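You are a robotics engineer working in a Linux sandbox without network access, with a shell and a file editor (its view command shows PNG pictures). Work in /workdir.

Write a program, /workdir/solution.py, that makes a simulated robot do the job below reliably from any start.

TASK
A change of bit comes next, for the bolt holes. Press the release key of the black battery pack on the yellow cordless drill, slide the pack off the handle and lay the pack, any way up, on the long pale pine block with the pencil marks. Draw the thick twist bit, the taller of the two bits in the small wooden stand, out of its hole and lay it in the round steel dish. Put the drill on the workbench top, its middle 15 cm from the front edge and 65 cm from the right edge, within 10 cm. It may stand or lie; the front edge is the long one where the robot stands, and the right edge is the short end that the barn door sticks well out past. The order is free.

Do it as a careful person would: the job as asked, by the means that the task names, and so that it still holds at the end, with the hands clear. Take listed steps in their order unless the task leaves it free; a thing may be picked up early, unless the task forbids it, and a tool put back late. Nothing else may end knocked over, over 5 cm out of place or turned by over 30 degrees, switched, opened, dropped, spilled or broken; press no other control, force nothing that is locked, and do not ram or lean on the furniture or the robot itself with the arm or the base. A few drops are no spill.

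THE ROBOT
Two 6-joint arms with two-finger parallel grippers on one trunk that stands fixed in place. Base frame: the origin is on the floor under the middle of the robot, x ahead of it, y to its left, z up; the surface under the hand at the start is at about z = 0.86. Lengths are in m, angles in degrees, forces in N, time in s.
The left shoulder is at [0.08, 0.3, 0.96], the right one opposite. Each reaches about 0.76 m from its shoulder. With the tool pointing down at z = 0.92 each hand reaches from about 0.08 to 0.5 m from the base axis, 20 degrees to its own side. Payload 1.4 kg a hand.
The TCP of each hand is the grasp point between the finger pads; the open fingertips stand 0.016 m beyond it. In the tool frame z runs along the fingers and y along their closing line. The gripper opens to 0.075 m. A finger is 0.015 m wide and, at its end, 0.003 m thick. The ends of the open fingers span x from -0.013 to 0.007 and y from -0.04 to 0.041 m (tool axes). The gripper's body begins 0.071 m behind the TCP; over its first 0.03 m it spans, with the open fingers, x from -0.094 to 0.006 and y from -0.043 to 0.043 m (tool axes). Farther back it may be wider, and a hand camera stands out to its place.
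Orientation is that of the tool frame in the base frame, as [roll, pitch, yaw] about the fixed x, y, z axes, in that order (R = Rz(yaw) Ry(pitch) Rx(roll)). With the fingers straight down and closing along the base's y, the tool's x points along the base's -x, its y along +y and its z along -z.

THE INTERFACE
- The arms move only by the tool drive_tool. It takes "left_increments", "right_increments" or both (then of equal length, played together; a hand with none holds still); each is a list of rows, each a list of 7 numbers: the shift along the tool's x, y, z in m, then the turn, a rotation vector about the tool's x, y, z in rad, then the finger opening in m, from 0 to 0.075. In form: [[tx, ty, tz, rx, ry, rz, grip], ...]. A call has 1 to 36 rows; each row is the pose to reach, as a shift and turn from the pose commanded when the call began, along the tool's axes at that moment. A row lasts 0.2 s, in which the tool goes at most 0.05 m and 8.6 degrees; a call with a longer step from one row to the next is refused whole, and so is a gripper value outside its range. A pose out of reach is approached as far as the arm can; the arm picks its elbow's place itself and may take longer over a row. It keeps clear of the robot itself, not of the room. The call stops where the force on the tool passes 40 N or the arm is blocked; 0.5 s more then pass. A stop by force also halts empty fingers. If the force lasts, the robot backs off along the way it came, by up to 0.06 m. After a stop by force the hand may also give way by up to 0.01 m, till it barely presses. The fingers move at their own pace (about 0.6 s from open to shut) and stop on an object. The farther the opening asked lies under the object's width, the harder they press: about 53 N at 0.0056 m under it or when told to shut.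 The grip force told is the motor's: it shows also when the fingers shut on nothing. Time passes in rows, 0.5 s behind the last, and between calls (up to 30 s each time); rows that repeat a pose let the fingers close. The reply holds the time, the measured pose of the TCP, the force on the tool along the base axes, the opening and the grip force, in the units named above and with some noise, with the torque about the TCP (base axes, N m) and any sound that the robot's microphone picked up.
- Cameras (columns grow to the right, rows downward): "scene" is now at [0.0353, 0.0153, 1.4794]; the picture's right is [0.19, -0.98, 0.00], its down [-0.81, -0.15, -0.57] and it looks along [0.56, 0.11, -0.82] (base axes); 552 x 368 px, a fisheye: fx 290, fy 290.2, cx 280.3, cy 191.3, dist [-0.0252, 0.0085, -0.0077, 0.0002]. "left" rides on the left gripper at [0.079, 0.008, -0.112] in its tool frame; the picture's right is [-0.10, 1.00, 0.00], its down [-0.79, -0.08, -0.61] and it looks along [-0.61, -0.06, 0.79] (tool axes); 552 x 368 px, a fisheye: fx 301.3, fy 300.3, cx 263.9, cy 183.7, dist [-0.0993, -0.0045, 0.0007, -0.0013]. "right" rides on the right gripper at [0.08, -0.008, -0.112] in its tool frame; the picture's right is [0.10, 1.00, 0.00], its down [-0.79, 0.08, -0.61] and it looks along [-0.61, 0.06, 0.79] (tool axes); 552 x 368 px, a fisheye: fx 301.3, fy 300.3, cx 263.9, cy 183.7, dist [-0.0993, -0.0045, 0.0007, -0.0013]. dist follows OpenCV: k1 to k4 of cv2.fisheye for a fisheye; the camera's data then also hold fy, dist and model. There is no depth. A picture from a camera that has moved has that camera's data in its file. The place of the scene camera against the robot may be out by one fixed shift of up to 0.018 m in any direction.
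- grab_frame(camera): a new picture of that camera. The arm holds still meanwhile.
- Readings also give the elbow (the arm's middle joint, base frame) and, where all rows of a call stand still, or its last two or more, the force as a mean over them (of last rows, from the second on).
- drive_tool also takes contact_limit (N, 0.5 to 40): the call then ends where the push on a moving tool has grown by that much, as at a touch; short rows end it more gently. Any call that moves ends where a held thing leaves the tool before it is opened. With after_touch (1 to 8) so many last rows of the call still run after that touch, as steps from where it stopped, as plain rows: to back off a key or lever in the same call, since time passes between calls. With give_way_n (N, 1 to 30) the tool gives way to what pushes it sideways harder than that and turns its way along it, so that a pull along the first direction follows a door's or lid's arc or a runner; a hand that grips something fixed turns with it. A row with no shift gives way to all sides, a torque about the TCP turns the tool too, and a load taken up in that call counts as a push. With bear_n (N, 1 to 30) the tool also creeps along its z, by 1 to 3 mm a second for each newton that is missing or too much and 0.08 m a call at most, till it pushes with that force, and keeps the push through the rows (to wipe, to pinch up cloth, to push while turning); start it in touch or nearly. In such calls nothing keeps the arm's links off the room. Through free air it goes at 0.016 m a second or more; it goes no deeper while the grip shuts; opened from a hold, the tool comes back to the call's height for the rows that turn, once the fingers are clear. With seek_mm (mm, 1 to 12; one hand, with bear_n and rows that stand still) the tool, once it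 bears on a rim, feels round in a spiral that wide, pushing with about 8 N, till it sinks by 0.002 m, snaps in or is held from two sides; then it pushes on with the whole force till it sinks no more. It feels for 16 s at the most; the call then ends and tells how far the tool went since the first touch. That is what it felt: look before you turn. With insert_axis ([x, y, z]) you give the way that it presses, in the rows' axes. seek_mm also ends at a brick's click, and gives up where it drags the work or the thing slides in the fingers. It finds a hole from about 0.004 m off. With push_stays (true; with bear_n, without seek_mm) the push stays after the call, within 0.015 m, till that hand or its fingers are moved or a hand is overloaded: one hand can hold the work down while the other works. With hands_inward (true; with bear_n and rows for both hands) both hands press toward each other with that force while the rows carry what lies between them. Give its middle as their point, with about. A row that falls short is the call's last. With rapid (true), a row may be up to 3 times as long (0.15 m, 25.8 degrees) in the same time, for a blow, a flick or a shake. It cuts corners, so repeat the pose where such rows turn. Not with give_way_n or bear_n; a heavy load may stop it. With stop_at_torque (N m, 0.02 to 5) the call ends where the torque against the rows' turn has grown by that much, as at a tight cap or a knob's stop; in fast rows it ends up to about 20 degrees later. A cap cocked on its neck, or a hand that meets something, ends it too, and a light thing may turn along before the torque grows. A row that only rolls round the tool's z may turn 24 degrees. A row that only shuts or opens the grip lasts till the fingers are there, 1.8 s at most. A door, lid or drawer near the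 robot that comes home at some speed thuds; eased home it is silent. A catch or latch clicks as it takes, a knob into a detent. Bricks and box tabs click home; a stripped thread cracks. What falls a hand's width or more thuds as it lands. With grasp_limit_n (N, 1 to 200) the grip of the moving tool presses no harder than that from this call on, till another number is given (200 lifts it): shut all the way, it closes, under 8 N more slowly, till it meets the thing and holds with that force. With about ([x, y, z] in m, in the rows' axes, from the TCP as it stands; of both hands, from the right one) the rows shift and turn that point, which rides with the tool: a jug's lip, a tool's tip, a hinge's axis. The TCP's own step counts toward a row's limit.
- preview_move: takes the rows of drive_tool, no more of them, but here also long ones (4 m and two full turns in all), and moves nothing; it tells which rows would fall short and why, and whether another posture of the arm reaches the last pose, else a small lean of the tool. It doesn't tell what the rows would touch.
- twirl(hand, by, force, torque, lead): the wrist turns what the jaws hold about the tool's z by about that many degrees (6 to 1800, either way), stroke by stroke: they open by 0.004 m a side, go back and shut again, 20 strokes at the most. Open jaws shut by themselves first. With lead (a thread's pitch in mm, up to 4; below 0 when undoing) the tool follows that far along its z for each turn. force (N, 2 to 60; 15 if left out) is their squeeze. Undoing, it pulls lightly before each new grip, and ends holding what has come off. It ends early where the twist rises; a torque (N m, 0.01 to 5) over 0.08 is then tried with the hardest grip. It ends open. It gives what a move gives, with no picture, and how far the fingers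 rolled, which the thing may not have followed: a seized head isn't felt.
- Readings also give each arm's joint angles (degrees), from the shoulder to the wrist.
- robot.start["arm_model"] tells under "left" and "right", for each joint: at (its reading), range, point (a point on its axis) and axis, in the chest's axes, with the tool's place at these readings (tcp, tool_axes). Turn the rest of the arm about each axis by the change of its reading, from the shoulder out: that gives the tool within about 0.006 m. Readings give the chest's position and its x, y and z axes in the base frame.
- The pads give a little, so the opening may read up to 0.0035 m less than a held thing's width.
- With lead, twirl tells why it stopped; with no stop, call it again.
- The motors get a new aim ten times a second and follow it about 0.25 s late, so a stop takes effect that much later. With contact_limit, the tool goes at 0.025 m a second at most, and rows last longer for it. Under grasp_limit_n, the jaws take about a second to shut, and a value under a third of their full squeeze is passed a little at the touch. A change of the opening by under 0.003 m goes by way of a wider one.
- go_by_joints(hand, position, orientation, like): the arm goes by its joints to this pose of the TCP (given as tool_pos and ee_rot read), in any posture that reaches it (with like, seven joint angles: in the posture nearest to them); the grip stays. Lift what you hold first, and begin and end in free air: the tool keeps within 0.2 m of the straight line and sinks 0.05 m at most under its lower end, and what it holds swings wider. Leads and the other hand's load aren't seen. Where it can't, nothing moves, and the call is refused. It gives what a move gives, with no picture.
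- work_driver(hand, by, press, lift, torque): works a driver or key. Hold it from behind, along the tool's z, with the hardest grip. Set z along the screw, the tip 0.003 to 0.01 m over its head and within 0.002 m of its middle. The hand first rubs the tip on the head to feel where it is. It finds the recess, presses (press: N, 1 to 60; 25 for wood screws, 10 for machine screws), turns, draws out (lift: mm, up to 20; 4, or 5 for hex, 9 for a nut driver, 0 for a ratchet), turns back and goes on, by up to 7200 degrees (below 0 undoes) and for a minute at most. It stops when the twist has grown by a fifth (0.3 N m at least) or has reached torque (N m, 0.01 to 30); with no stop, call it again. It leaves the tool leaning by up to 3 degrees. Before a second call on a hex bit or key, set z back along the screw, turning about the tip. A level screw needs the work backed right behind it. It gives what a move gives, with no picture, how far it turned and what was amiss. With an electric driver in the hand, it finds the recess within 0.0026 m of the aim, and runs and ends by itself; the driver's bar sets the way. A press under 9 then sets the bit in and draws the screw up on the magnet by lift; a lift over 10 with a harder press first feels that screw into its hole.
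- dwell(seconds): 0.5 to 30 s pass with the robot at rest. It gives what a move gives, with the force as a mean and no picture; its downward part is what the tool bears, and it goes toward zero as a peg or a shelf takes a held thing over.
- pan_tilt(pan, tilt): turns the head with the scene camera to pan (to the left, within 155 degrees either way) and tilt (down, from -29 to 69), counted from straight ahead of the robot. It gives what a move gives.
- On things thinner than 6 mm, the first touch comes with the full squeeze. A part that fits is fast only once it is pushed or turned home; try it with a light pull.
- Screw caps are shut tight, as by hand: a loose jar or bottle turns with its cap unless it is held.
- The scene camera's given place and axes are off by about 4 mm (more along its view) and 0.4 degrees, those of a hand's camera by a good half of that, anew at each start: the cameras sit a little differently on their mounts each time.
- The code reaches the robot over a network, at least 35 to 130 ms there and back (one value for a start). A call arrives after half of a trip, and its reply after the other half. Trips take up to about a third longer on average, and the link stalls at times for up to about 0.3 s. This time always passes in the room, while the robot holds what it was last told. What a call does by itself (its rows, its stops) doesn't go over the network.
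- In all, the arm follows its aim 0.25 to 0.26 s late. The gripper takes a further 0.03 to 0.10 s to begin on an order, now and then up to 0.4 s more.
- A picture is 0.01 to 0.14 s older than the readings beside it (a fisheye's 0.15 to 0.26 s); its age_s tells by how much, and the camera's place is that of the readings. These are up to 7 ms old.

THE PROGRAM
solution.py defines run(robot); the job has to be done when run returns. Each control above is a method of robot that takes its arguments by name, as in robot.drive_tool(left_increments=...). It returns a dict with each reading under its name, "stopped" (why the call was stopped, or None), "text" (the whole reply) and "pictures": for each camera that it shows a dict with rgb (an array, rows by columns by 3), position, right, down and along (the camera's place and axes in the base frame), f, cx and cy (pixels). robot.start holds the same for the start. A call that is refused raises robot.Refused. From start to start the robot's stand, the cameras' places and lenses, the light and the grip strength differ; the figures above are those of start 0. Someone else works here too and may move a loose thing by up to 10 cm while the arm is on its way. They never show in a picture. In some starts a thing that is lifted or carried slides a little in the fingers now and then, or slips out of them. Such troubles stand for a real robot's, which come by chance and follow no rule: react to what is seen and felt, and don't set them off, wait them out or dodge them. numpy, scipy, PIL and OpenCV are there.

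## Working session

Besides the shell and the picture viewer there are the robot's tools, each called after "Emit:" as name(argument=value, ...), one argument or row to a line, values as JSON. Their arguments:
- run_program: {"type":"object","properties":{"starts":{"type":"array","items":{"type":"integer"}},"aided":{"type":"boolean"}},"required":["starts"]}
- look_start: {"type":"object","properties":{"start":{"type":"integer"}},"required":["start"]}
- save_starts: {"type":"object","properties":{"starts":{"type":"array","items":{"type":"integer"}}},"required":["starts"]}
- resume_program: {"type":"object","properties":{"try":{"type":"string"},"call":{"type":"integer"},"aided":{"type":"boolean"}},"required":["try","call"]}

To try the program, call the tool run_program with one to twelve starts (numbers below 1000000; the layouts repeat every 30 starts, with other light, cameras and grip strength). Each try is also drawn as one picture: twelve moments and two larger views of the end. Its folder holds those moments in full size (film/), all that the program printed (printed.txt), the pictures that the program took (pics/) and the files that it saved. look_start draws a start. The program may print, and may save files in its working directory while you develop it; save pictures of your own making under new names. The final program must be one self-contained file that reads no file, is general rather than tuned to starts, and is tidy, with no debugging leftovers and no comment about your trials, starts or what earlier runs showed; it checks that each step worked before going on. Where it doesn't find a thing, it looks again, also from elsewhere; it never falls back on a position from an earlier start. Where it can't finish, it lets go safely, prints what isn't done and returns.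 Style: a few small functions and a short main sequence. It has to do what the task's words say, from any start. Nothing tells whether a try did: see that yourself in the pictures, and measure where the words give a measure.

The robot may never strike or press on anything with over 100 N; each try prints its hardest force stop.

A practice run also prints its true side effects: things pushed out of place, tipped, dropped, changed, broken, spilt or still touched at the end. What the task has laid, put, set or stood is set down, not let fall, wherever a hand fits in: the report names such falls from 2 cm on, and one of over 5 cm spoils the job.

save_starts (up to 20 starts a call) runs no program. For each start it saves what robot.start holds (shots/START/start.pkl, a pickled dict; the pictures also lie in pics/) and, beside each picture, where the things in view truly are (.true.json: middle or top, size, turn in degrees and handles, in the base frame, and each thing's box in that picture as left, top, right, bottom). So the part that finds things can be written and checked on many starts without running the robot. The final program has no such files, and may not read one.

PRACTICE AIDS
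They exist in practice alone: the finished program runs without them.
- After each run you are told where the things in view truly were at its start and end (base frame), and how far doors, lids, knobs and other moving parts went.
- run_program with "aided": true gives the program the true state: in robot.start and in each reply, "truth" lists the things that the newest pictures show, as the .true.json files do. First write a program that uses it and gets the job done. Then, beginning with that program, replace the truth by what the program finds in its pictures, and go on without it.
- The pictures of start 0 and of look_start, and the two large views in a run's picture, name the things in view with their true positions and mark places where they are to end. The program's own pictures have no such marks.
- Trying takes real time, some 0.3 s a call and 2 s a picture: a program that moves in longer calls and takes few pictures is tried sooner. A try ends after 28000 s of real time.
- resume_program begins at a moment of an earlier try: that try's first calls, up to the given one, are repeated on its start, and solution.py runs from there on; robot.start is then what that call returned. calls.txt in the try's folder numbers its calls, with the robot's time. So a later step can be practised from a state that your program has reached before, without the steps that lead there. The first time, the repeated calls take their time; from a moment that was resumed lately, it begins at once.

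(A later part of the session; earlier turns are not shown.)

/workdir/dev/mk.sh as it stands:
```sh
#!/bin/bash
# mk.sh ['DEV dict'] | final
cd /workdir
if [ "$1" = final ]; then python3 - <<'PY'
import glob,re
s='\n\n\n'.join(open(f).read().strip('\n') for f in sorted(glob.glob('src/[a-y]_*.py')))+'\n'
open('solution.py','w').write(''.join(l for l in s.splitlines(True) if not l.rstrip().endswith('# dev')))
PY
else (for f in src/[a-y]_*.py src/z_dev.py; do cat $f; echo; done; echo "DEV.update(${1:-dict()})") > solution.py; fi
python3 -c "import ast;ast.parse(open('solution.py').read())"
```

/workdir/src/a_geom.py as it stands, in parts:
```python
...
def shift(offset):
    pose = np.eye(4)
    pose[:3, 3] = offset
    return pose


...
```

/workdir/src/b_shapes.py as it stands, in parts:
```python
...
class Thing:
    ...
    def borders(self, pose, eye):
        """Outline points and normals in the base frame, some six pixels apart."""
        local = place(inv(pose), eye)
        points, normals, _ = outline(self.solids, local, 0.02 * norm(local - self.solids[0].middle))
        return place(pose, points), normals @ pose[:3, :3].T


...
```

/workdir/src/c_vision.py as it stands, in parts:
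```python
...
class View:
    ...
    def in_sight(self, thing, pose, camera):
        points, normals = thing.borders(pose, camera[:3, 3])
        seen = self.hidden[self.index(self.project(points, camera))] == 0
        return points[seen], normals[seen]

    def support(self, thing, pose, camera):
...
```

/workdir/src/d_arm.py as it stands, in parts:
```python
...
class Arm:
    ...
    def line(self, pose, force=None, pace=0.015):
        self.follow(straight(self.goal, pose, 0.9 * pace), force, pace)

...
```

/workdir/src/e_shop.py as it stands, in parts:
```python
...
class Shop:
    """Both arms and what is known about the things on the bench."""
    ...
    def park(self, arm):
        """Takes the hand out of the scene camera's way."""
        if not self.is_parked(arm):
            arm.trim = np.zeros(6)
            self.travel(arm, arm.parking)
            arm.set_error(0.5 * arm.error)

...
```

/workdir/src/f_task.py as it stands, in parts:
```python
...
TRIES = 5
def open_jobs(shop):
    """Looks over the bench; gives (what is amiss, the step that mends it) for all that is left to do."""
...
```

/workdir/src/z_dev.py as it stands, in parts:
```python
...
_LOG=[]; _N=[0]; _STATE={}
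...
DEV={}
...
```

```bash
cd /workdir; cat src/d_arm.py
```

```text
# ---------------------------------------------------------------- one arm

DOWN = turn(Y, 180)                                  # the fingers straight down, the camera toward the robot
WIDE, EMPTY = 0.075, 0.002                           # openings of the fingers
NO_FORCE = np.zeros(3)
STIFFNESS = np.array([80, 80, 80, 30, 10, 10])       # of the joints, N m per radian
MOST_TRIM = np.array([0.02, 0.025, 0.025, 0.05, 0.04, 0.04])


def lean_of(vector, heading):
    return np.arctan2(vector @ heading, vector[2])


class Linkage:
    """The geometry of one arm."""

    def __init__(self, model, chest):
        points = np.array(model["point"]) + chest
        tool = shift(np.array(model["tcp"]) + chest)
        tool[:3, :3] = np.array(model["tool_axes"]).T
        wrist = points[6] + tool[:3, 2] * ((points[5] - points[6]) @ tool[:3, 2])
        self.foot = np.r_[points[0, :2], points[1, 2]]
        self.lengths = norm(np.diff([self.foot, points[1], points[3], points[4], wrist], axis=0), axis=1)
        self.wrist = place(inv(tool), wrist)
        self.limits = np.radians(model["range"])[[0, 1, 3, 4, 5, 6]]
        self.limits[1:4] += (self.joints(tool)[1:4] - np.radians(model["at"])[[1, 3, 4]])[:, None]
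        self.limits[4] -= np.pi / 2
        self.limits[2, 0] = np.radians(8)

    def joints(self, pose):
        offset, upper, fore, last = self.lengths
        wrist, along = place(pose, self.wrist), pose[:3, 2]
        heading = unit((wrist - self.foot) * [1, 1, 0])
        side = np.array([-heading[1], heading[0], 0])
        link = unit(along - side * (along @ side))
        span = wrist - last * link - self.foot - offset * heading
        stretch = (span @ span - upper ** 2 - fore ** 2) / (2 * upper * fore)
        elbow = np.arccos(np.clip(stretch, -1, 1)) - max(0, stretch - 1)
        shoulder = lean_of(span, heading) - np.arctan2(fore * np.sin(elbow), upper + fore * np.cos(elbow))
        pitch = (lean_of(link, heading) - shoulder - elbow + np.pi) % (2 * np.pi) - np.pi
        across = np.cross(link, side)
        return np.array([np.arctan2(heading[1], heading[0]), shoulder, elbow, pitch,
                         np.arcsin(np.clip(along @ side, -1, 1)), np.arctan2(across @ pose[:3, 1], -across @ pose[:3, 0])])

    def frames(self, joints):
        """The tool's pose, and a point and the axis of each joint."""
        frame, points, axes = shift(self.foot), [], []
        reaches = self.lengths[:, None] * [X, Z, Z, Z]
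        for angle, axis, reach in zip(joints, (Z, Y, Y, Y, -X, Z), (*reaches, 0 * Z, -self.wrist)):
            points.append(frame[:3, 3])
            axes.append(frame[:3, :3] @ axis)
            frame = frame @ spin(axis * angle) @ shift(reach)
        return frame, np.array(points), np.array(axes)

    def levers(self, joints):
        """Each joint's torque for a unit force at the tool, along x, y and z."""
        pose, points, axes = self.frames(joints)
        return np.cross(axes, pose[:3, 3] - points)

    def margin(self, joints):
        """Degrees to the nearest end of a joint's range, or mm to the arm's full stretch if that is less."""
        stretch = 1000 * self.lengths[1:3].sum() * (1 - np.cos(joints[2] / 2))
        return min(stretch, np.degrees(np.minimum(joints - self.limits[:, 0], self.limits[:, 1] - joints).min()))


class Arm:
    """Moves one hand to true poses, pushing or bearing with a given force."""

    def __init__(self, robot, side):
        self.robot, self.side, self.reply, self.partner = robot, side, robot.start, None
        self.linkage = Linkage(robot.start["arm_model"][side], np.array(robot.start["chest position"]))
        outward = np.sign(self.linkage.foot[1])
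        self.parking = shift([0.2, 0.5 * outward, BENCH_Z + 0.2]) @ turn(Z, 50 * outward) @ turn(Y, -30) @ DOWN
        self.command = self.goal = self.read_pose()
        self.error = np.zeros(6)          # the nudge from the pose as read to the true one
        self.trim = np.zeros(6)           # joint angles added to the aim, against friction and sag
        self.force = np.zeros(3)
        self.grip = self.gape = WIDE      # the opening asked for now, and the one for coming and going
        self.held, self.hold = None, None    # the thing in the hand, and its pose in the tool frame

    def read_pose(self):
        pose = shift(self.reply[self.side + "_tool_pos"])
        pose[:3, :3] = Rotation.from_euler("xyz", self.reply[self.side + "_ee_rot"], degrees=True).as_matrix()
        return pose

    @property
    def pose(self):
        return nudge(self.read_pose(), self.error)

    @property
    def opening(self):
        return self.reply[self.side + "_opening"]

    @property
    def bulk(self):
        return self.balls(self.pose, self.opening)

    def set_error(self, error):
        self.goal, self.error = nudge(nudge(self.goal, -self.error), error), error

    def joints(self, pose):
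        return self.linkage.joints(nudge(pose, -self.error))

    def aim(self, pose, force):
        """The joint angles to ask for, so that the hand comes to the pose while it exerts the force."""
        joints = self.joints(pose)
        return joints + self.linkage.levers(joints) @ force / STIFFNESS if any(force) else joints

    def margin(self, pose, force=np.zeros(3)):
        return min(self.linkage.margin(self.joints(pose)), self.linkage.margin(self.aim(pose, force)))

    def before(self, pose, by):
        """The pose by m short of this one, on a way that bends toward the robot as far as the arm's reach asks."""
        side = unit(np.cross(pose[:3, 3] - self.linkage.foot, Z))
        for lean in np.linspace(0, 4 * by, 5):
            backed_pose = backed(nudge(pose, np.r_[0, 0, 0, lean * side]), by)
            if self.margin(backed_pose) > 8:
                return backed_pose
        return backed(pose, by)

    def give(self, direction):
        """How far the hand yields along the direction, in m per N."""
        return ((self.linkage.levers(self.joints(self.goal)) @ direction) ** 2 / STIFFNESS).sum()

    def balls(self, pose, opening):
        """Balls that fill the hand and the arm."""
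        hand = hand_balls(opening)
        _, points, axes = self.linkage.frames(self.joints(pose))
        links = np.vstack([np.linspace(points[1], points[2], 5, endpoint=False), np.linspace(points[2], points[3], 6)])
        motor = np.r_[points[4] + 0.055 * axes[4], 0.038]
        return np.vstack([np.c_[place(pose, hand[:, :3]), hand[:, 3]], motor, np.c_[links, [0.045] * len(links)]])

    def by_joints(self, poses):
        """The way through the poses on which each joint turns evenly."""
        stops = [self.joints(pose) for pose in poses]
        legs = [np.linspace(a, b, int(np.ceil(np.abs((b - a) * [1, 1, 1, 0.5, 0.5, 0.5]).max() / 0.06)), endpoint=False)
                for a, b in zip(stops, stops[1:])]
        return [nudge(self.linkage.frames(joints)[0], self.error) for joints in np.vstack(legs)] + [poses[-1]]

    def drive(self, commands, pace):
        """Sends the commanded poses, with steps of pace m or less between them."""
        path = [self.command]
        for command in commands:
            start, step = path[-1], step_between(path[-1], command)
            count = int(max(norm(step[:3]) / pace, norm(step[3:]) / min(0.14, 4 * pace))) + 1
            path += [nudge(start, step * k / count) for k in range(1, count + 1)]
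        path.append(path[-1])
        for first in range(1, len(path), 36):
            part, back = path[first:first + 36], inv(self.command)
            rows = [[*map(float, step_between(np.eye(4), back @ pose)), float(self.grip)] for pose in part]
            self.reply = self.robot.drive_tool(**{self.side + "_increments": rows})
            self.command = part[-1]
            self.check_move()

    def check_move(self):
        if self.reply["stopped"]:
            for arm in (self, self.partner):
                arm.restart(self.reply)
            raise Trouble(self.reply["stopped"])
        if "out of reach" in self.reply["text"]:
            self.restart(self.reply)
            raise Trouble(f"a pose was out of the {self.side} hand's reach")
        if self.held is not None and self.opening < EMPTY:
            raise Trouble(f"the {self.side} hand lost the {self.held.name}")

    def restart(self, reply):
        """Goes on from the measured pose, as the robot does after a stop."""
        self.reply, self.trim, self.force = reply, np.zeros(6), NO_FORCE
        self.command, self.goal = self.read_pose(), self.pose

    def follow(self, poses, force=None, pace=0.04):
        """Goes through the poses, while the force changes evenly to the new one."""
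        forces = np.linspace(self.force, self.force if force is None else force, len(poses) + 1)[1:]
        low, high = self.linkage.limits.T
        aims = [np.clip(self.aim(pose, push) + self.trim, low + 0.02, high - 0.02) for pose, push in zip(poses, forces)]
        self.goal, self.force = poses[-1], forces[-1]
        self.drive([self.linkage.frames(joints)[0] for joints in aims], pace)

    def line(self, pose, force=None, pace=0.015):
        self.follow(straight(self.goal, pose, 0.9 * pace), force, pace)

    def settle(self, tolerance=0.003, most=0.015):
        """Takes out what friction and sag have left between the hand and its goal."""
        for _ in range(3):
            miss = step_between(self.pose, self.goal)
            if norm(miss[:3]) < tolerance and norm(miss[3:]) < 15 * tolerance:
                return
            self.trim = np.clip(self.trim + 0.8 * (self.joints(self.goal) - self.joints(self.pose)), -MOST_TRIM, MOST_TRIM)
            self.line(self.goal)
        if distance(self.pose, self.goal) > most:
            raise Trouble(f"the {self.side} hand did not get to its goal")

    def strain(self, direction, lead):
        """Aims lead m farther along the direction; what the hand cannot follow becomes force."""
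        self.line(self.goal, self.force + direction * lead / self.give(direction), pace=0.006)
        gone = (self.pose - self.goal)[:3, 3] @ direction
        self.force = self.force - direction * gone / self.give(direction)
        self.goal = shift(direction * gone) @ self.goal

    def relax(self):
        """Takes the tension out of the arm, so that it does not spring when the fingers open."""
        self.trim = np.zeros(6)
        for _ in range(3):
            before = self.pose
            self.follow([before], np.zeros(3), pace=0.012)
            if distance(before, self.pose) < 0.002:
                return

    def take_up(self, thing, hold):
        self.held, self.hold, thing.laid = thing, hold, False

    def give_up(self):
        """Notes where the held thing leaves the hand, and whether it was held to the end."""
        if self.held is not None:
            self.held.pose = self.held.last_pose = self.pose @ self.hold
            self.held.laid, self.held = self.opening > EMPTY, None

        self.grip = opening
        self.drive([self.command], 0.01)

    def rest(self):
        self.reply = self.robot.dwell(seconds=0.5)


def straight(start, end, spacing):
    step = step_between(start, end)
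    count = int(max(norm(step[:3]), 0.25 * norm(step[3:])) / spacing) + 1
    return [nudge(start, step * k / count) for k in range(1, count + 1)]
```

```bash
cd /workdir; cat src/e_shop.py
```

```text
# ---------------------------------------------------------------- the workplace

CLUTTER_HEIGHT = 0.02


class Shop:
    """Both arms and what is known about the things on the bench."""

    def __init__(self, robot):
        self.robot = robot
        self.left, self.right = self.arms = Arm(robot, "left"), Arm(robot, "right")
        self.left.partner, self.right.partner = self.right, self.left
        self.first_view = self.last_view = self.empty_dish = None
        self.bench = Thing("bench", BENCH, range(-20, 21, 2))
        self.block = Thing("pine block", BLOCK, range(0, 180, 10))
        self.drill = Thing("drill", DRILL, range(0, 360, 12), [turn(X, -1), turn(X, -90), turn(Y, 90), turn(Y, -90)])
        self.dish = Thing("dish", DISH, proof=0.38)
        self.stand = Thing("bit stand", STAND, range(0, 360, 12), proof=0.36)
        leans = [turn(axis, angle) for axis in (X, Y) for angle in range(-75, 91, 15)]
        self.pack = Part("pack", PACK, range(0, 180, 12), leans, self.drill, SEATED_PACK, BLOCK_HEIGHT, LOOSE_PLAY)
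        leans = [turn(X, 90 + angle) for angle in (0, 10, -10, 20, -20, 35, -35, 55, -55)]
        self.bit = Part("thick bit", BIT, range(0, 180, 5), leans, self.stand, SEATED_BIT, 0.028, ROD_PLAY)
        self.things = (self.block, self.drill, self.dish, self.stand, self.pack, self.bit)

    def standing(self):
        """The things whose place is known and that no hand holds."""
        return [thing for thing in self.things if thing.pose is not None and all(arm.held is not thing for arm in self.arms)]

    def gaps(self, balls, crowd=None):
        """How far each ball is from the bench, the things, and the balls of the crowd."""
        centres = balls[..., :3]
        gaps = [thing.gap(centres) for thing in self.standing()] + [centres[..., 2] - BENCH_Z]
        if crowd is not None:
            gaps.append((norm(centres[..., None, :] - crowd[:, :3], axis=-1) - crowd[:, 3]).min(-1) - 0.01)
        return np.min(gaps, axis=0) - balls[..., 3]

    def merit(self, arm, poses, opening, force=NO_FORCE, crowd=None):
        """How good a run of poses is for the arm, in mm of room; -inf if it is out of reach."""
        margin = np.inf
        for pose in poses:
            margin = min(margin, arm.margin(pose, force))
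            if margin < 3:
                return -np.inf
        balls = np.array([arm.balls(pose, opening) for pose in poses])
        wanted = np.where(balls[0, :, 3] < 0.01, 0.005, 0.025)
        return 0.5 * min(margin, 25) - 1000 * norm(np.maximum(wanted - self.gaps(balls, crowd).min(0), 0), 3)

    def travel(self, arm, pose, pace=0.04):
        """Takes the hand to the pose by the joints, over or round whatever is in the way."""
        if arm.margin(pose) < 0:
            raise Trouble(f"a pose is out of the {arm.side} hand's reach")
        crowd = arm.partner.bulk
        load, room = (np.zeros((0, 3)), 0.06) if arm.held is None else (arm.held.corners(arm.hold), 0.03)

        def gates(end):
            poses = [shift(up * Z) @ backed(end, back) for up in (0, 0.07, 0.16) for back in (0, 0.08)]
            return [end] + [gate for gate in poses[1:] if arm.margin(gate, arm.force) > 3]

        def cost(route):
            balls = np.array([np.vstack([arm.balls(p, arm.opening), np.c_[place(p, load), 0 * load[:, 0]]]) for p in route])
            gaps = np.minimum(self.gaps(balls, crowd), balls[..., 2] - balls[..., 3] - BENCH_Z - CLUTTER_HEIGHT)
            wanted = [np.minimum(room, gaps[k] + 0.2 * norm((balls - balls[k])[..., :3], axis=2)) for k in (0, -1)]
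            return len(route) + 1000 * np.maximum(np.minimum(*wanted) - gaps, 0).max()

        routes = [arm.by_joints([arm.goal, first, last, pose]) for first in gates(arm.goal) for last in gates(pose)]
        cheapest = (np.inf, None)
        for route in sorted(routes, key=len):
            if len(route) < cheapest[0]:
                cheapest = min(cheapest, (cost(route), route), key=score_of)
        arm.follow(cheapest[1], pace=pace)

    def is_parked(self, arm):
        return distance(arm.goal, arm.parking) < 0.05

    def park(self, arm):
        """Takes the hand out of the scene camera's way."""
        if not self.is_parked(arm):
            arm.trim = np.zeros(6)
            self.travel(arm, arm.parking)
            arm.set_error(0.5 * arm.error)

    def scene_view(self):
        view = View(self.robot.grab_frame(camera="scene")["pictures"]["scene"])
        for arm in self.arms:
            view.hide_balls(arm.bulk)
            if arm.held is not None:
                view.hide(arm.held.corners(arm.pose @ arm.hold))
        return view

    def hand_view(self, arm, play=HAND_PLAY):
        arm.rest()
        view = View(self.robot.grab_frame(camera=arm.side)["pictures"][arm.side], play)
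        view.camera = arm.pose @ inv(arm.read_pose()) @ view.camera
        for corners in hand_hulls(arm.opening):
            view.hide(place(arm.pose, corners))
        if arm.held is not None:
            view.hide(arm.held.corners(arm.pose @ arm.hold))
        view.hide_balls(arm.partner.bulk)
        return view

    def bench_spots(self, spacing=0.01):
        return place(self.bench.pose, grid((0.005, 0.48), (0.005, 1.2), 0, spacing))

    def spots_for(self, thing, room=0.005):
        """The spots of the bench that the other things leave free."""
        spots = self.bench_spots()
        for other in self.standing():
            if other is not thing:
                spots = spots[other.gap(spots + 0.02 * Z) > room]
        return spots

    def survey(self):
        """Finds everything anew with the scene camera, turning the head for another look if something is missing."""
        for arm in self.arms:
            self.park(arm)
        for pan, tilt in ((0, 48), (14, 56), (-14, 42)):
            self.robot.pan_tilt(pan=pan, tilt=tilt)
            self.robot.dwell(seconds=0.5)
            self.last_view = view = self.scene_view()
            self.first_view = self.first_view or view
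            self.pack.pose = self.bit.pose = None
            if self.bench.pose is not None or find(view, self.bench, grid((0.45, 0.85), (0, 0.7), BENCH_Z - 0.06, 0.015)):
                found = [find(view, thing, self.spots_for(thing)) for thing in (self.block, self.drill, self.dish, self.stand)]
                found.append(self.is_seated(self.pack) or self.find_loose(self.pack))
                found.append(self.bit_is_home() or self.is_seated(self.bit) or self.find_loose(self.bit))
                if all(found):
                    return

    def bit_is_home(self):
        """Whether the bit was laid down by hand, and the dish shows edges that it did not have when it was empty."""
        if self.dish.pose is None:
            return False
        inside = place(self.dish.pose, grid((-0.035, 0.036), (-0.035, 0.036), self.bit.level, 0.002))
        roughness = self.last_view.roughness(inside.reshape(36, 36, 3))
        if self.bit.last_pose is None:
            self.empty_dish = cv2.dilate(roughness, np.ones((5, 5)))
        print("dish filled", (roughness > self.empty_dish + 1).mean().round(2))  # dev
        return self.bit.laid and (roughness > self.empty_dish + 1).mean() > 0.05

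    def pack_is_home(self):
        """Whether the pack was laid down by hand, and is seen on the block."""
        pack, block = self.pack, self.block
        return pack.laid and pack.pose is not None and block.pose is not None and block.is_under(pack.pose[:3, 3])

    def is_seated(self, part):
        view, pose = self.last_view, part.host.pose
        if part.last_pose is not None:
            note("seat", part.host, view, view.camera, pose is not None and view.likeness(part.showing, pose, view.camera))  # dev
            part.set_seated(not part.laid and pose is not None and view.likeness(part.showing, pose, view.camera) > 0.45)
        return part.seated

    def find_loose(self, part):
        """Looks for a part in every way that it may lie or lean, ever farther from where it left the hand."""
        view = View(self.last_view.picture, earlier=self.first_view)
        for thing in {self.drill, self.pack if part is self.bit else self.dish} & set(self.standing()):
            for solid in thing.solids:
                view.hide(place(thing.pose, solid.corners))
        spots = self.bench_spots(0.007)
        away = norm((spots - part.last_pose[:3, 3])[:, :2], axis=1)
        borne = np.any([thing.is_under(spots) for thing in self.standing()], axis=0)
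        for radius, most_slant, enough in ((0.05 * part.laid, 0.05, 0.6), (0.2, 1, 0.55), (2, 0.05, 0.7)):
            levels = spots[(away < radius) & ~borne], spots[(away < radius) & borne] + part.level * Z
            found = [search(view, part, rest, level, part.yaws) for rest in part.rests for level in levels
                     if len(level) and slant(rest) < most_slant]
            rated = [(0.4 + (likeness - 0.4) * view.fullness(part, pose) - self.oddness(part, pose), pose)
                     for likeness, pose in found if pose is not None]
            part.pose = max([(enough, None)] + rated, key=score_of)[1]
            note("find", part, view, view.camera, *sorted(map(score_of, rated))[:-4:-1])  # dev
            if part.pose is not None:
                part.last_pose = part.pose
                return True
        return False

    def oddness(self, part, pose):
        """How unlikely it is that the part rests like this: inside something, or raised with nothing to bear it."""
        corners = part.corners(pose)
        if self.dish.pose is not None and self.dish.is_under(pose[:3, 3]):
            return 0.1 * slant(pose) + 3 * abs(pose[2, 3] - BENCH_Z - 0.03)
        points = np.linspace(corners, corners[::-1], 9)
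        gap = min((thing.gap(points).min() for thing in self.standing()), default=1)
        raised = slant(pose) > 0.05 or corners[:, 2].min() > BENCH_Z + 0.01
        return 25 * max(-0.006 - gap, 0) + raised * (0.05 + 10 * max(gap - 0.008, 0))

    def sight(self, arm, thing, doubt=1.0):
        """Learns from the hand's camera where the hand is against the thing; False if the thing is not there."""
        view = self.hand_view(arm, doubt * HAND_PLAY)
        things = [thing] + [other for other in self.standing() if other is not thing]
        step, camera, poses = align(view, arm.pose, [(each, each.pose, ON_BENCH) for each in things],
                                    np.geomspace(6, 1.3, 10), rough_nudge(view, arm.pose, things))
        if isinstance(thing, Part):
            view.camera, view.play = camera, FIXED
            for other, pose in zip(things[1:], poses[1:]):
                for solid in other.solids:
                    if solid.entry(place(inv(pose), camera[:3, 3]), thing.corners(inv(pose) @ thing.pose)).min() < 0.8:
                        view.hide(place(pose, solid.corners))
            poses[0] = refit(view, self.last_view, thing, doubt * thing.play)
        note("sight", thing, view, camera, view.support(thing, poses[0], camera), step, pose=poses[0])  # dev
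        if view.support(thing, poses[0], camera) < thing.proof:
            thing.proof = max(thing.proof - 0.05, 0.23)      # less will do once it has been found anew from afar
            return False
        thing.pose = poses[0]
        arm.set_error(step_between(arm.read_pose(), nudge(arm.pose, step)))
        return True
```

```bash
cd /workdir; cat src/f_task.py src/z_dev.py
```

```text
# ---------------------------------------------------------------- taking and laying down

STANDOFF = 0.11
HOVER = 0.025 * Z

# A way to hold a thing: tool poses in the thing's frame to choose from, the opening on the way there,
# the least and most opening when it is held, and the force with which the open fingers are first set on.
Grip = collections.namedtuple("Grip", "grasps opening widths press", defaults=[0])


def best(options, what):
    """The option with the highest merit (its first entry), without the merit."""
    merit, *option = max(options, key=score_of, default=[-np.inf])
    print("best", what, round(merit, 1))  # dev
    if merit < -60:
        raise Trouble(f"there is no safe way to {what}")
    return option


def need(*things):
    for thing in things:
        if thing.pose is None:
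            raise Trouble(f"the {thing.name} was not found")


def grasp_options(shop, arm, thing, grip, force=NO_FORCE, crowd=None):
    """(merit, grasp) for each of the grip's grasps that is in reach, the best first."""
    options = [(shop.merit(arm, [arm.before(thing.pose @ grasp, by) for by in (0, 0.04, STANDOFF)], grip.opening, force, crowd), grasp)
               for grasp in grip.grasps if arm.margin(thing.pose @ grasp) > 3]
    return sorted((option for option in options if np.isfinite(option[0])), key=score_of, reverse=True)


def take(shop, arm, thing, grip, grasp):
    """Closes in on the grasp, looking twice on the way, and grips."""
    print("take", thing.name, arm.side, grasp.round(2)[:3].tolist())  # dev
    arm.grip = arm.gape = grip.opening
    shop.travel(arm, arm.before(thing.pose @ grasp, STANDOFF))
    for doubt, by in ((1, 0.05), (0.4, 0.04)):
        moved = not isinstance(thing, Part) and track(shop.scene_view(), thing)
        if moved or not shop.sight(arm, thing, doubt):
            raise Trouble(f"the {thing.name} is not where it was")
        arm.line(arm.before(thing.pose @ grasp, by))
        arm.settle()
    arm.line(thing.pose @ grasp, pace=0.008)
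    arm.settle()
    if grip.press:
        arm.line(arm.goal, grip.press * arm.goal[:3, 2], pace=0.005)
    shop.hand_view(arm)  # dev
    arm.set_grip(0)
    if not grip.widths[0] < arm.opening < grip.widths[1]:
        raise Trouble(f"the {arm.side} hand missed its grip on the {thing.name}")
    arm.relax()


def pick_up(shop, arm, part, grips, weight=NO_FORCE):
    """Lifts a part that lies loose, holding it as nearly over its middle as there is room to."""
    need(part)
    options = [(merit - 200 * norm((part.pose @ grasp - part.pose)[:2, 3]), grip, grasp)
               for grip in grips for merit, grasp in grasp_options(shop, arm, part, grip, weight)]
    take(shop, arm, part, *best(options, f"pick up the {part.name}"))
    arm.take_up(part, inv(arm.pose) @ part.pose)
    arm.line(shift(0.03 * Z) @ arm.before(arm.goal, -0.03 * arm.goal[2, 2]), weight, pace=0.008)


def handiest(shop, arm, places):
    """Of these poses for the held thing, the one to which the hand can bring it best."""
    options = []
    for pose in places:
        end = pose @ inv(arm.hold)
        merit = shop.merit(arm, [end, shift(0.06 * Z) @ end, backed(end, 0.07)], arm.gape, arm.force)
        if np.isfinite(merit):
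            turning = norm(step_between(arm.goal, end)[3:])
            options.append((merit - 20 * end[2, 2] - (2 + 3 * norm(arm.force)) * turning, pose))
    return best(options, f"lay the {arm.held.name} down")[0]


def bring_over(shop, arm, spot):
    """Brings the held thing to just over a level spot, with one of its sides down."""
    thing = arm.held
    sides = [turn(X, angle) for angle in (0, 90, 180, 270)] + [turn(Y, 90), turn(Y, -90)]
    places = [thing.resting(turn(Z, yaw) @ side, spot) for yaw in range(0, 360, 15) for side in sides]
    end = handiest(shop, arm, [pose for pose in places if np.ptp(thing.corners(pose)[:, 2]) < 0.12]) @ inv(arm.hold)
    shop.travel(arm, shift(HOVER) @ end, 0.015)
    arm.settle(0.005, np.inf)


def set_down(arm):
    """Lowers the held thing, and lets what is under it take its weight before the fingers open."""
    arm.line(shift(-HOVER) @ arm.goal, NO_FORCE, pace=0.005)
    release(arm)


def release(arm):
    """Opens the fingers without a jerk and draws the hand back."""
    arm.relax()
    arm.give_up()
    arm.set_grip(arm.gape)
    arm.line(backed(arm.goal, 0.07), pace=0.01)


# ---------------------------------------------------------------- the bit

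STANDING_BIT_GRIP = Grip([BIT_SEAT @ shift(0.01 * Z) @ turn(Z, yaw) @ turn(Y, -70) @ DOWN for yaw in range(0, 360, 10)],
                         0.034, (0.005, 0.012))
LYING_BIT_GRIP = Grip([backed(shift(along * Z) @ turn(Z, roll) @ turn(X, -90) @ turn(Z, yaw) @ turn(Y, lean) @ DOWN, 0.012)
                       for along in (0, -0.02, 0.02) for roll in (0, -15, 15) for yaw in (-90, 90) for lean in range(-40, 41, 10)],
                      0.034, (0.005, 0.012), 3)


def draw_bit(shop, arm):
    """Draws the thick bit straight up out of the stand."""
    stand, bit = shop.stand, shop.bit
    need(stand)
    take(shop, arm, stand, STANDING_BIT_GRIP, *best(grasp_options(shop, arm, stand, STANDING_BIT_GRIP), "take the bit"))
    bit.last_pose = stand.pose @ BIT_SEAT
    hold = inv(arm.pose) @ bit.last_pose
    arm.line(shift(0.065 * Z) @ arm.goal, pace=0.005)
    bit.set_seated(False)
    arm.take_up(bit, hold)


def move_bit(shop):
    dish, arm = shop.dish, shop.right
    need(dish)
    if shop.bit.seated:
        draw_bit(shop, arm)
    else:
        pick_up(shop, arm, shop.bit, [LYING_BIT_GRIP])
    lying = [shift(0.034 * Z) @ turn(Z, yaw) @ turn(X, 85) @ turn(Z, roll) for yaw in range(0, 360, 15) for roll in range(0, 360, 10)]
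    for _ in range(3):
        inside = inv(dish.pose) @ handiest(shop, arm, [dish.pose @ pose for pose in lying])
        shop.travel(arm, backed(shift(0.02 * Z) @ dish.pose @ inside @ inv(arm.hold), 0.08))
        if shop.sight(arm, dish):
            arm.line(shift(0.04 * Z) @ dish.pose @ inside @ inv(arm.hold))
            arm.settle()
            if shop.sight(arm, dish, 0.4):
                arm.line(dish.pose @ inside @ inv(arm.hold), pace=0.006)
                arm.settle()
                shop.hand_view(arm)  # dev
                return release(arm)
        if not track(shop.hand_view(arm), dish):
            track(shop.scene_view(), dish)
    raise Trouble("the dish is not where it was")


# ---------------------------------------------------------------- the drill

def handle_grasp(lean, swing):
    """A tool pose in the drill's frame, across the handle and clear of the trigger, with the camera toward the head."""
    return backed(shift([0, 0.023 + 0.0008 * swing, 0.038]) @ turn(Y, lean) @ turn(X, swing) @ DOWN @ turn(Z, -90), 0.004)


def key_grasp(lean, flip=0):
    """A tool pose in the drill's frame that pinches the pack's free end, with one finger on the release key."""
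    return backed(shift([0, 0.125, 0.11]) @ turn(Y, lean) @ DOWN @ turn(Z, flip), 0.008)


HANDLE_GRIP = Grip([handle_grasp(lean, swing) for lean in range(-180, 180, 5) for swing in (15, 20, 25)], 0.068, (0.03, 0.058))
KEY_GRIP = Grip([key_grasp(lean, flip) for lean in range(-110, 111, 5) for flip in (0, 180)], WIDE, (0.044, 0.052))


def drill_goal(shop):
    return place(shop.bench.pose, [0.15, 0.65, 0])


def drill_is_placed(shop):
    return shop.drill.pose is not None and norm((place(shop.drill.pose, DRILL_MIDDLE) - drill_goal(shop))[:2]) < 0.08


def drill_places(shop):
    """(merit, pose) of places for the drill near its goal, where both hands can work on it."""
    drill, places = shop.drill, []
    centred = shift(-place(drill.pose, DRILL_MIDDLE) * [1, 1, 0] - BENCH_Z * Z) @ drill.pose
    offsets = grid((-0.06, 0.07), (-0.06, 0.07), 0, 0.02)
    for offset, yaw in itertools.product(offsets[norm(offsets, axis=1) < 0.065], range(-36, 37, 6)):
        pose = shift(drill_goal(shop) + offset) @ turn(Z, yaw) @ centred
        swept = np.vstack([drill.corners(on_way)[::5] for on_way in straight(drill.pose, pose, 0.05)])
        room = min((thing.gap(swept).min() for thing in shop.standing() if thing is not drill), default=1)
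        reach = min(shop.right.margin(pose @ handle_grasp(-60, 20)), shop.left.margin(pose @ shift(0.1 * Z) @ key_grasp(-40)))
        places.append((0.5 * np.clip(reach, -20, 35) - 1000 * max(0.04 - room, 0) - 200 * norm(offset), pose))
    return places


def move_drill(shop):
    """Slides the drill to its goal, with the hand bearing as much of its weight as the outstretched arm can."""
    need(shop.drill)
    drill, relief, places = shop.drill, 7 * Z, drill_places(shop)
    grasps = [(arm, *option) for arm in shop.arms for option in grasp_options(shop, arm, drill, HANDLE_GRIP, relief)[:3]]
    arm, grasp, pose = best([(merit + worth + min(arm.margin(backed(pose @ grasp, 0.06)) - 12, 0), arm, grasp, pose)
                             for arm, merit, grasp in grasps for worth, pose in places], "move the drill")
    print('place', (place(pose, DRILL_MIDDLE) - drill_goal(shop)).round(3), pose[:2, 0].round(2))  # dev
    take(shop, arm, drill, HANDLE_GRIP, grasp)
    arm.take_up(drill, inv(arm.pose) @ drill.pose)
    arm.line(arm.goal, relief)
    arm.line(pose @ inv(arm.hold), pace=0.008)
    release(arm)


# ---------------------------------------------------------------- the pack

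SLIDE = 0.1
PACK_WEIGHT = 6.5 * Z
HARDEST_PULL = 25
PACK_GRIP = Grip([shift([x, -0.003, z]) @ turn(Y, lean) @ DOWN @ turn(Z, flip) for x in (-0.018, 0, 0.018)
                  for z in (-0.04, 0, 0.045) for lean in range(0, 360, 10) for flip in (0, 180)], WIDE, (0.035, 0.058))
TONGUE_GRIP = Grip([shift([0.028 * side, -0.022, -0.005]) @ turn(Z, -roll * side) @ turn(X, lean) @ shift([-WIDE / 2 * side, 0, 0.016])
                    @ turn(Z, flip) @ DOWN for side in (1, -1) for roll in (10, 15, 20) for lean in range(50, 131, 10)
                    for flip in (-90, 90)], WIDE, (0.035, 0.071), 3)


def pull_pack(shop, puller):
    """One hand pinches the key and slides the pack off, while the other holds the drill."""
    drill, pack, holder = shop.drill, shop.pack, puller.partner
    need(drill)
    rail, options = drill.pose[:3, 2], []
    for merit, key in grasp_options(shop, puller, drill, KEY_GRIP, 15 * rail):
        if puller.margin(shift(SLIDE * rail) @ drill.pose @ key, PACK_WEIGHT) > 15:
            crowd = puller.balls(drill.pose @ key, 0.05)
            options += [(merit + worth, key, handle)
                        for worth, handle in grasp_options(shop, holder, drill, HANDLE_GRIP, -10 * rail, crowd)]
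    key, handle = best(options, "take off the pack")
    take(shop, puller, drill, KEY_GRIP, key)
    take(shop, holder, drill, HANDLE_GRIP, handle)
    holder.line(holder.goal, -rail * min(12, 0.07 / holder.give(rail)))
    puller.relax()
    pack.last_pose = drill.pose @ PACK_SEAT
    start, hold = puller.goal, inv(puller.pose) @ pack.last_pose
    while distance(start, puller.goal) < 0.015:
        if norm(puller.force) > HARDEST_PULL:
            raise Trouble("the pack does not come loose")
        puller.strain(rail, 0.012)
    puller.line(shift(SLIDE * rail) @ start, PACK_WEIGHT, pace=0.008)
    pack.set_seated(False)
    puller.take_up(pack, hold)


def move_pack(shop):
    block, arm = shop.block, shop.left
    need(block)
    if shop.pack.seated:
        pull_pack(shop, arm)
    else:
        pick_up(shop, arm, shop.pack, [PACK_GRIP, TONGUE_GRIP], PACK_WEIGHT)
    for _ in range(3):
        bring_over(shop, arm, place(block.pose, BLOCK_HEIGHT * Z))
        if not track(shop.scene_view(), block):
            return set_down(arm)
    raise Trouble("the pine block is not where it was")


# ---------------------------------------------------------------- the whole job

TRIES = 5


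def open_jobs(shop):
    """Looks over the bench; gives (what is amiss, the step that mends it) for all that is left to do."""
    shop.survey()
    jobs = [(shop.bit_is_home(), "the thick bit is not in the dish", move_bit),
            (drill_is_placed(shop), "the drill is not at its place", move_drill),
            (shop.pack_is_home(), "the pack is not on the pine block", move_pack)]
    return [job for done, *job in jobs if not done]


def let_go(shop, arm):
    """Frees the hand, laying what it still carries on the nearest free spot of the bench."""
    if arm.opening < EMPTY:
        arm.give_up()
    if isinstance(arm.held, Part):
        spots = shop.spots_for(arm.held, 0.07)
        bring_over(shop, arm, spots[norm(spots - arm.pose[:3, 3] + 0.05 * X, axis=1).argmin()])
        set_down(arm)
    elif not shop.is_parked(arm):
        release(arm)


def attempt(shop, step, *arguments):
    try:
        step(shop, *arguments)
    except (Trouble, shop.robot.Refused) as why:
        print(f"Setback: {why}")


def run(robot):
    shop, tried = Shop(robot), []
    for arm in shop.arms:
        arm.line(shift(0.07 * Z) @ arm.goal, pace=0.03)
    jobs = open_jobs(shop)
    while steps := [step for _, step in jobs if tried.count(step) < TRIES]:
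        tried.append(steps[0])
        attempt(shop, steps[0])
        for arm in shop.arms[::-1]:
            attempt(shop, let_go, arm)
        jobs = open_jobs(shop)
    print("Not done: " + "; ".join(amiss for amiss, _ in jobs) if jobs else "All done.")


# ======== development only
import time as _tm, pickle as _pk, traceback as _tb
_LOG=[]; _N=[0]; _STATE={}
_SHORT={'cordless drill':'D','black battery pack':'P','3/8 inch twist bit':'B','steel parts dish':'dish','pine test block':'blk','bit stand':'st'}
def note(kind,thing,view,camera,*vals,pose=None):
    _N[0]+=1
    f=lambda v: (f'{v:.2f}' if np.ndim(v)==0 else str((np.array(v[:3])*1000).round().astype(int))+str(np.degrees(v[3:]).round(1)))
    pose=thing.pose if pose is None else pose
    for a in _STATE['shop'].arms:
        if a.held is thing: pose=a.pose@a.hold
    at='' if pose is None else f'{pose[:3,3].round(3)} {Rotation.from_matrix(pose[:3,:3]).as_rotvec(degrees=True).round()}'
    print(f'[{_N[0]}]',kind,thing.name,at,*map(f,vals))
    _LOG.append(dict(note=kind,n=_N[0],thing=thing.name,nsol=len(thing.solids),pose=pose,camera=camera,cam0=view.camera,hidden=view.hidden,vals=vals,arms={a.side:(a.pose,a.held and a.held.name,a.hold) for a in _STATE['shop'].arms},things={t.name:(t.pose,len(t.solids)) for t in _STATE['shop'].standing()}))
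    im=np.ascontiguousarray((255*(view.picture['rgb'][...,::-1]/255.)**.6).astype(np.uint8))
    for t,p in [(thing,pose)]+[(t,t.pose) for t in _STATE['shop'].standing() if t is not thing]:
        if p is not None:
            for u in view.project(view.in_sight(t,p,camera)[0],camera): cv2.circle(im,(int(u[0]+.5),int(u[1]+.5)),0,(0,255,0) if t is thing else (255,255,0),-1)
    if view.camera[2,3]<1.35: im=np.ascontiguousarray(im[::-1,::-1])
    cv2.putText(im,f'{_N[0]} {kind} {thing.name}',(3,14),0,.5,(0,255,255),1)
    cv2.imwrite(f'n{_N[0]:03d}.png',im)
class _Spy:
    def __init__(s,r): s._r=r; s.start=r.start; s.Refused=r.Refused; s._n=0; s._last={}
    def __getattr__(s,name):
        def call(**kw):
            if DEV.get('weak') and 'left_increments' in kw and _STATE['shop'].left.gape==WIDE: kw['grasp_limit_n']=DEV['weak']
            t0=_tm.time(); rep=getattr(s._r,name)(**kw); s._n+=1; _STATE[name]=_STATE.get(name,0)+_tm.time()-t0
            _LOG.append(dict(call=name,n=s._n,kw=kw,rep=rep))
            o=''
            if name=='drive_tool':
                side='left' if 'left_increments' in kw else 'right'
                a=getattr(_STATE['shop'],side); a.reply=rep; e=step_between(a.goal,a.pose)
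                o=f" #{s._n} t{rep['t']:.0f} {side[0]} {a.pose[:3,3].round(3)} e{(e[:3]*1000).round().astype(int)}{np.degrees(e[3:]).round().astype(int)} f{a.force.round().astype(int)} F{np.round(rep[side+'_ft_force']).astype(int)} o{rep[side+'_opening']*1000:.1f}"
            for t in rep.get('truth') or []:
                k=_SHORT.get(t['name']); v=np.r_[np.array(t.get('centre',[0,0,0]))*1000,t.get('yaw',0),t.get('tilt',0)]
                if k and (k not in s._last or np.abs(v-s._last[k]).max()>1.5): s._last[k]=v; o+=f' {k}{v.round().astype(int)}'
            extra=[l for l in rep['text'].split('\n') if not l.startswith(('t:','left_','right_','chest','head','left joints','right joints','taken'))]
            if extra or rep['stopped']: o+=f" !{rep['stopped'] or ''} {extra}"
            if o: print(' '.join(o.split()).replace('[ ','['))
            return rep
        return call
DEV={}
_follow=Arm.follow
_R=np.random.default_rng(); _left={}
def _dropping(self,poses,force=None,pace=0.04):
    k={0.034:'bit',WIDE:'pack'}.get(self.gape)
    if self.grip==0 and DEV.get(k):
        if k not in _left: _left[k]=_R.uniform(*DEV[k][0]); print('Drop planned',k,round(_left[k],3))
        d=np.cumsum([distance(a,b) for a,b in zip([self.goal]+poses,poses)])
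        if d[-1]>_left[k]:
            n=int((d<_left.pop(k)).sum())+1; DEV[k].pop(0)
            _follow(self,poses[:n],force,pace)
            h,self.held=self.held,None; self.set_grip(min(self.opening+0.012,WIDE)); self.set_grip(0); self.held=h
            if self.opening<EMPTY: raise Trouble('dev drop')
            print('Slid only'); poses=poses[n-1:]
        else: _left[k]-=d[-1]
    _follow(self,poses,force,pace)
_jobs=open_jobs
def open_jobs(shop):
    jobs=_jobs(shop)
    for n,f in (('stand',move_bit),('dish',move_bit),('drill',move_drill),('drill2',move_pack),('block',move_pack)):
        if jobs and jobs[0][1] is f and n in DEV.get('fake',[]):
            DEV['fake'].remove(n); t=getattr(shop,n.strip('2')); a=_R.uniform(*{'stand':(45,200),'dish':(150,330),'drill':(90,270),'drill2':(-30,30),'block':(-30,200)}[n]); d=_R.uniform(.03,.1)
            t.pose=shift(place(turn(Z,a),d*X))@t.pose; print('Fake',n,round(a),round(d,3)); break
    return [j for j in jobs if j[1].__name__ not in DEV.get('skip',())]
Arm.follow=_dropping
_run=run; _init=Shop.__init__
def _new(self,robot): _STATE['shop']=self; _init(self,robot); DEV.get('init',id)(self)
Shop.__init__=_new
def run(robot):
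    import builtins,sys
    out=open('trace.txt','w'); tail=[]
    def p(*a,**k):
        builtins.print(*a,file=out,flush=True)
        if sys._getframe(1).f_code.co_name not in('call','note') and isinstance(a[0],str) and a[0][:1].isupper(): tail.append(' '.join(map(str,a)))
    globals()['print']=p
    t0=_tm.time()
    try: _run(_Spy(robot))
    except Exception: tail.append(_tb.format_exc()[-600:]); builtins.print(_tb.format_exc(),file=out,flush=True)
    p('times',round(_tm.time()-t0),round(_tm.process_time()),{k:round(v) for k,v in _STATE.items() if k!='shop'})
    _pk.dump([robot.start]+_LOG,open('log.pkl','wb')); builtins.print('\n'.join(tail[-12:]))
```

```bash
cd /workdir; cp -r src dev/src_021; python3 - <<'PY'
import re
def sub(f,a,b):
    s=open(f).read(); assert s.count(a)==1,(f,a,s.count(a)); open(f,'w').write(s.replace(a,b))
sub('src/c_vision.py','''        points, normals = thing.borders(pose, camera[:3, 3])
        hidden = self.hidden''','''        points, normals = thing.borders(pose, camera[:3, 3])
        if not len(points):
            return 0.0
        hidden = self.hidden''')
sub('src/e_shop.py','''        for arm in self.arms:
            self.park(arm)
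        for pan''','''        for pan''')
sub('src/f_task.py','''def attempt(shop, step, *arguments):
    try:
        step(shop, *arguments)
    except (Trouble, shop.robot.Refused) as why:
        print(f"Setback: {why}")


def run(robot):
    shop, tried = Shop(robot), []
    for arm in shop.arms:
        arm.line(shift(0.07 * Z) @ arm.goal, pace=0.03)
    jobs = open_jobs(shop)
    while steps := [step for _, step in jobs if tried.count(step) < TRIES]:
        tried.append(steps[0])
        attempt(shop, steps[0])
        for arm in shop.arms[::-1]:
            attempt(shop, let_go, arm)
        jobs = open_jobs(shop)
''','''def rise(shop, arm):
    arm.line(shift(0.07 * Z) @ arm.goal, pace=0.03)


def attempt(shop, step, *arguments):
    """Runs a step; tells whether it went through."""
    try:
        step(shop, *arguments)
    except (Trouble, shop.robot.Refused) as why:
        print(f"Setback: {why}")
        return False
    return True


def with_each_hand(shop, *steps):
    for step, arm in itertools.product(steps, (shop.right, shop.left)):
        any(attempt(shop, step, arm) for _ in range(3))


def run(robot):
    shop, tried = Shop(robot), []
    with_each_hand(shop, rise, Shop.park)
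    jobs = open_jobs(shop)
    while steps := [step for _, step in jobs if tried.count(step) < TRIES]:
        tried.append(steps[0])
        attempt(shop, steps[0])
        with_each_hand(shop, let_go, Shop.park)
        jobs = open_jobs(shop)
''')
# dev: per-run copy of DEV lists
sub('src/z_dev.py','''    import builtins,sys
''','''    import builtins,sys,copy
    _STATE.setdefault('shop',None); DEV.update(copy.deepcopy(_DEV0.setdefault(0,copy.deepcopy(DEV)))); _left.clear(); _LOG.clear(); _N[0]=0
''')
sub('src/z_dev.py','DEV={}\n','DEV={}; _DEV0={}\n')
PY
dev/mk.sh "dict(bit=[(.07,.3)],pack=[(.07,.3)])"; cat dev/sum.sh dev/c.sh dev/tr.sh; ls runs | tail -8
```

```text
#!/bin/bash
# sum.sh RUN : scores of finds/tracks/sights per start
for d in /workdir/runs/$(printf %03d $1)_start*; do python3 - $d <<'P'
import sys,re,collections
D=collections.defaultdict(list); ev=[]
for l in open(sys.argv[1]+'/trace.txt'):
    m=re.match(r'\[\d+\] (\w+) ([a-z ]+?) (?:\[.*?\] \[.*?\] )?\s*([\d.]+)(?: ([\d.]+) ([\d.]+))?',l)
    if m:
        k=m[1][:2]+'.'+m[2].split()[-1]
        D[k].append(float(m[3]) if m[1]!='track' else (float(m[4])-float(m[3]))*(float(m[5])>.02))
    if l.startswith('dish filled'): D['fill'].append(float(l.split()[-1]))
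    if l.startswith('best'): D['best'].append(float(l.split()[-1])/100)
    if '!' in l and not re.search(r"! \['heard: (click|pop)'\]",l): ev.append(l.split()[0]+' '+l[l.index('!'):].strip()[:90])
print(sys.argv[1].split('start')[1],*(f"{k}={100*(max(v) if k[:2] in('tr','se') or k=='fill' else min(v)):.0f}" for k,v in D.items() if k not in('fi.bench','fi.dish')),*ev)
P
done
#!/bin/bash
# c.sh RUN START from to : very compact trace (only lines where something changes)
awk -v a="$3" -v b="$4" '$0~a{f=1} f{print} f&&$0~b{exit}' /workdir/runs/$(printf %03d $1)_start$2/trace.txt | grep -v "find \(pine\|drill\|bit stand\|bench\|dish\)\|dish filled\|track \|find [a-z ]*$" | sed 's/ f\[0 0 0\]//; s/  */ /g; s/\b0\.\([0-9]\)/.\1/g; s/ F\[[^]]*\]//' | cut -c1-${W:-130} | grep -v "^#.* o[0-9.]*$"
#!/bin/bash
# tr.sh RUN START from-regex to-regex : part of a trace without find/track lines
awk -v a="$3" -v b="$4" '$0~a{f=1} f{print} f&&$0~b{exit}' /workdir/runs/$(printf %03d $1)_start$2/trace.txt | grep -v "find \|track " | sed 's/ f\[0 0 0\]//; s/  */ /g; s/\b0\.\([0-9]\)/.\1/g' | cut -c1-${W:-160}
019_start104
019_start114
019_start115
019_start118
020_start0
020_start1
020_start5
021_start0
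```

```bash
cd /workdir; dev/mk.sh
```

```text
(no output)
```

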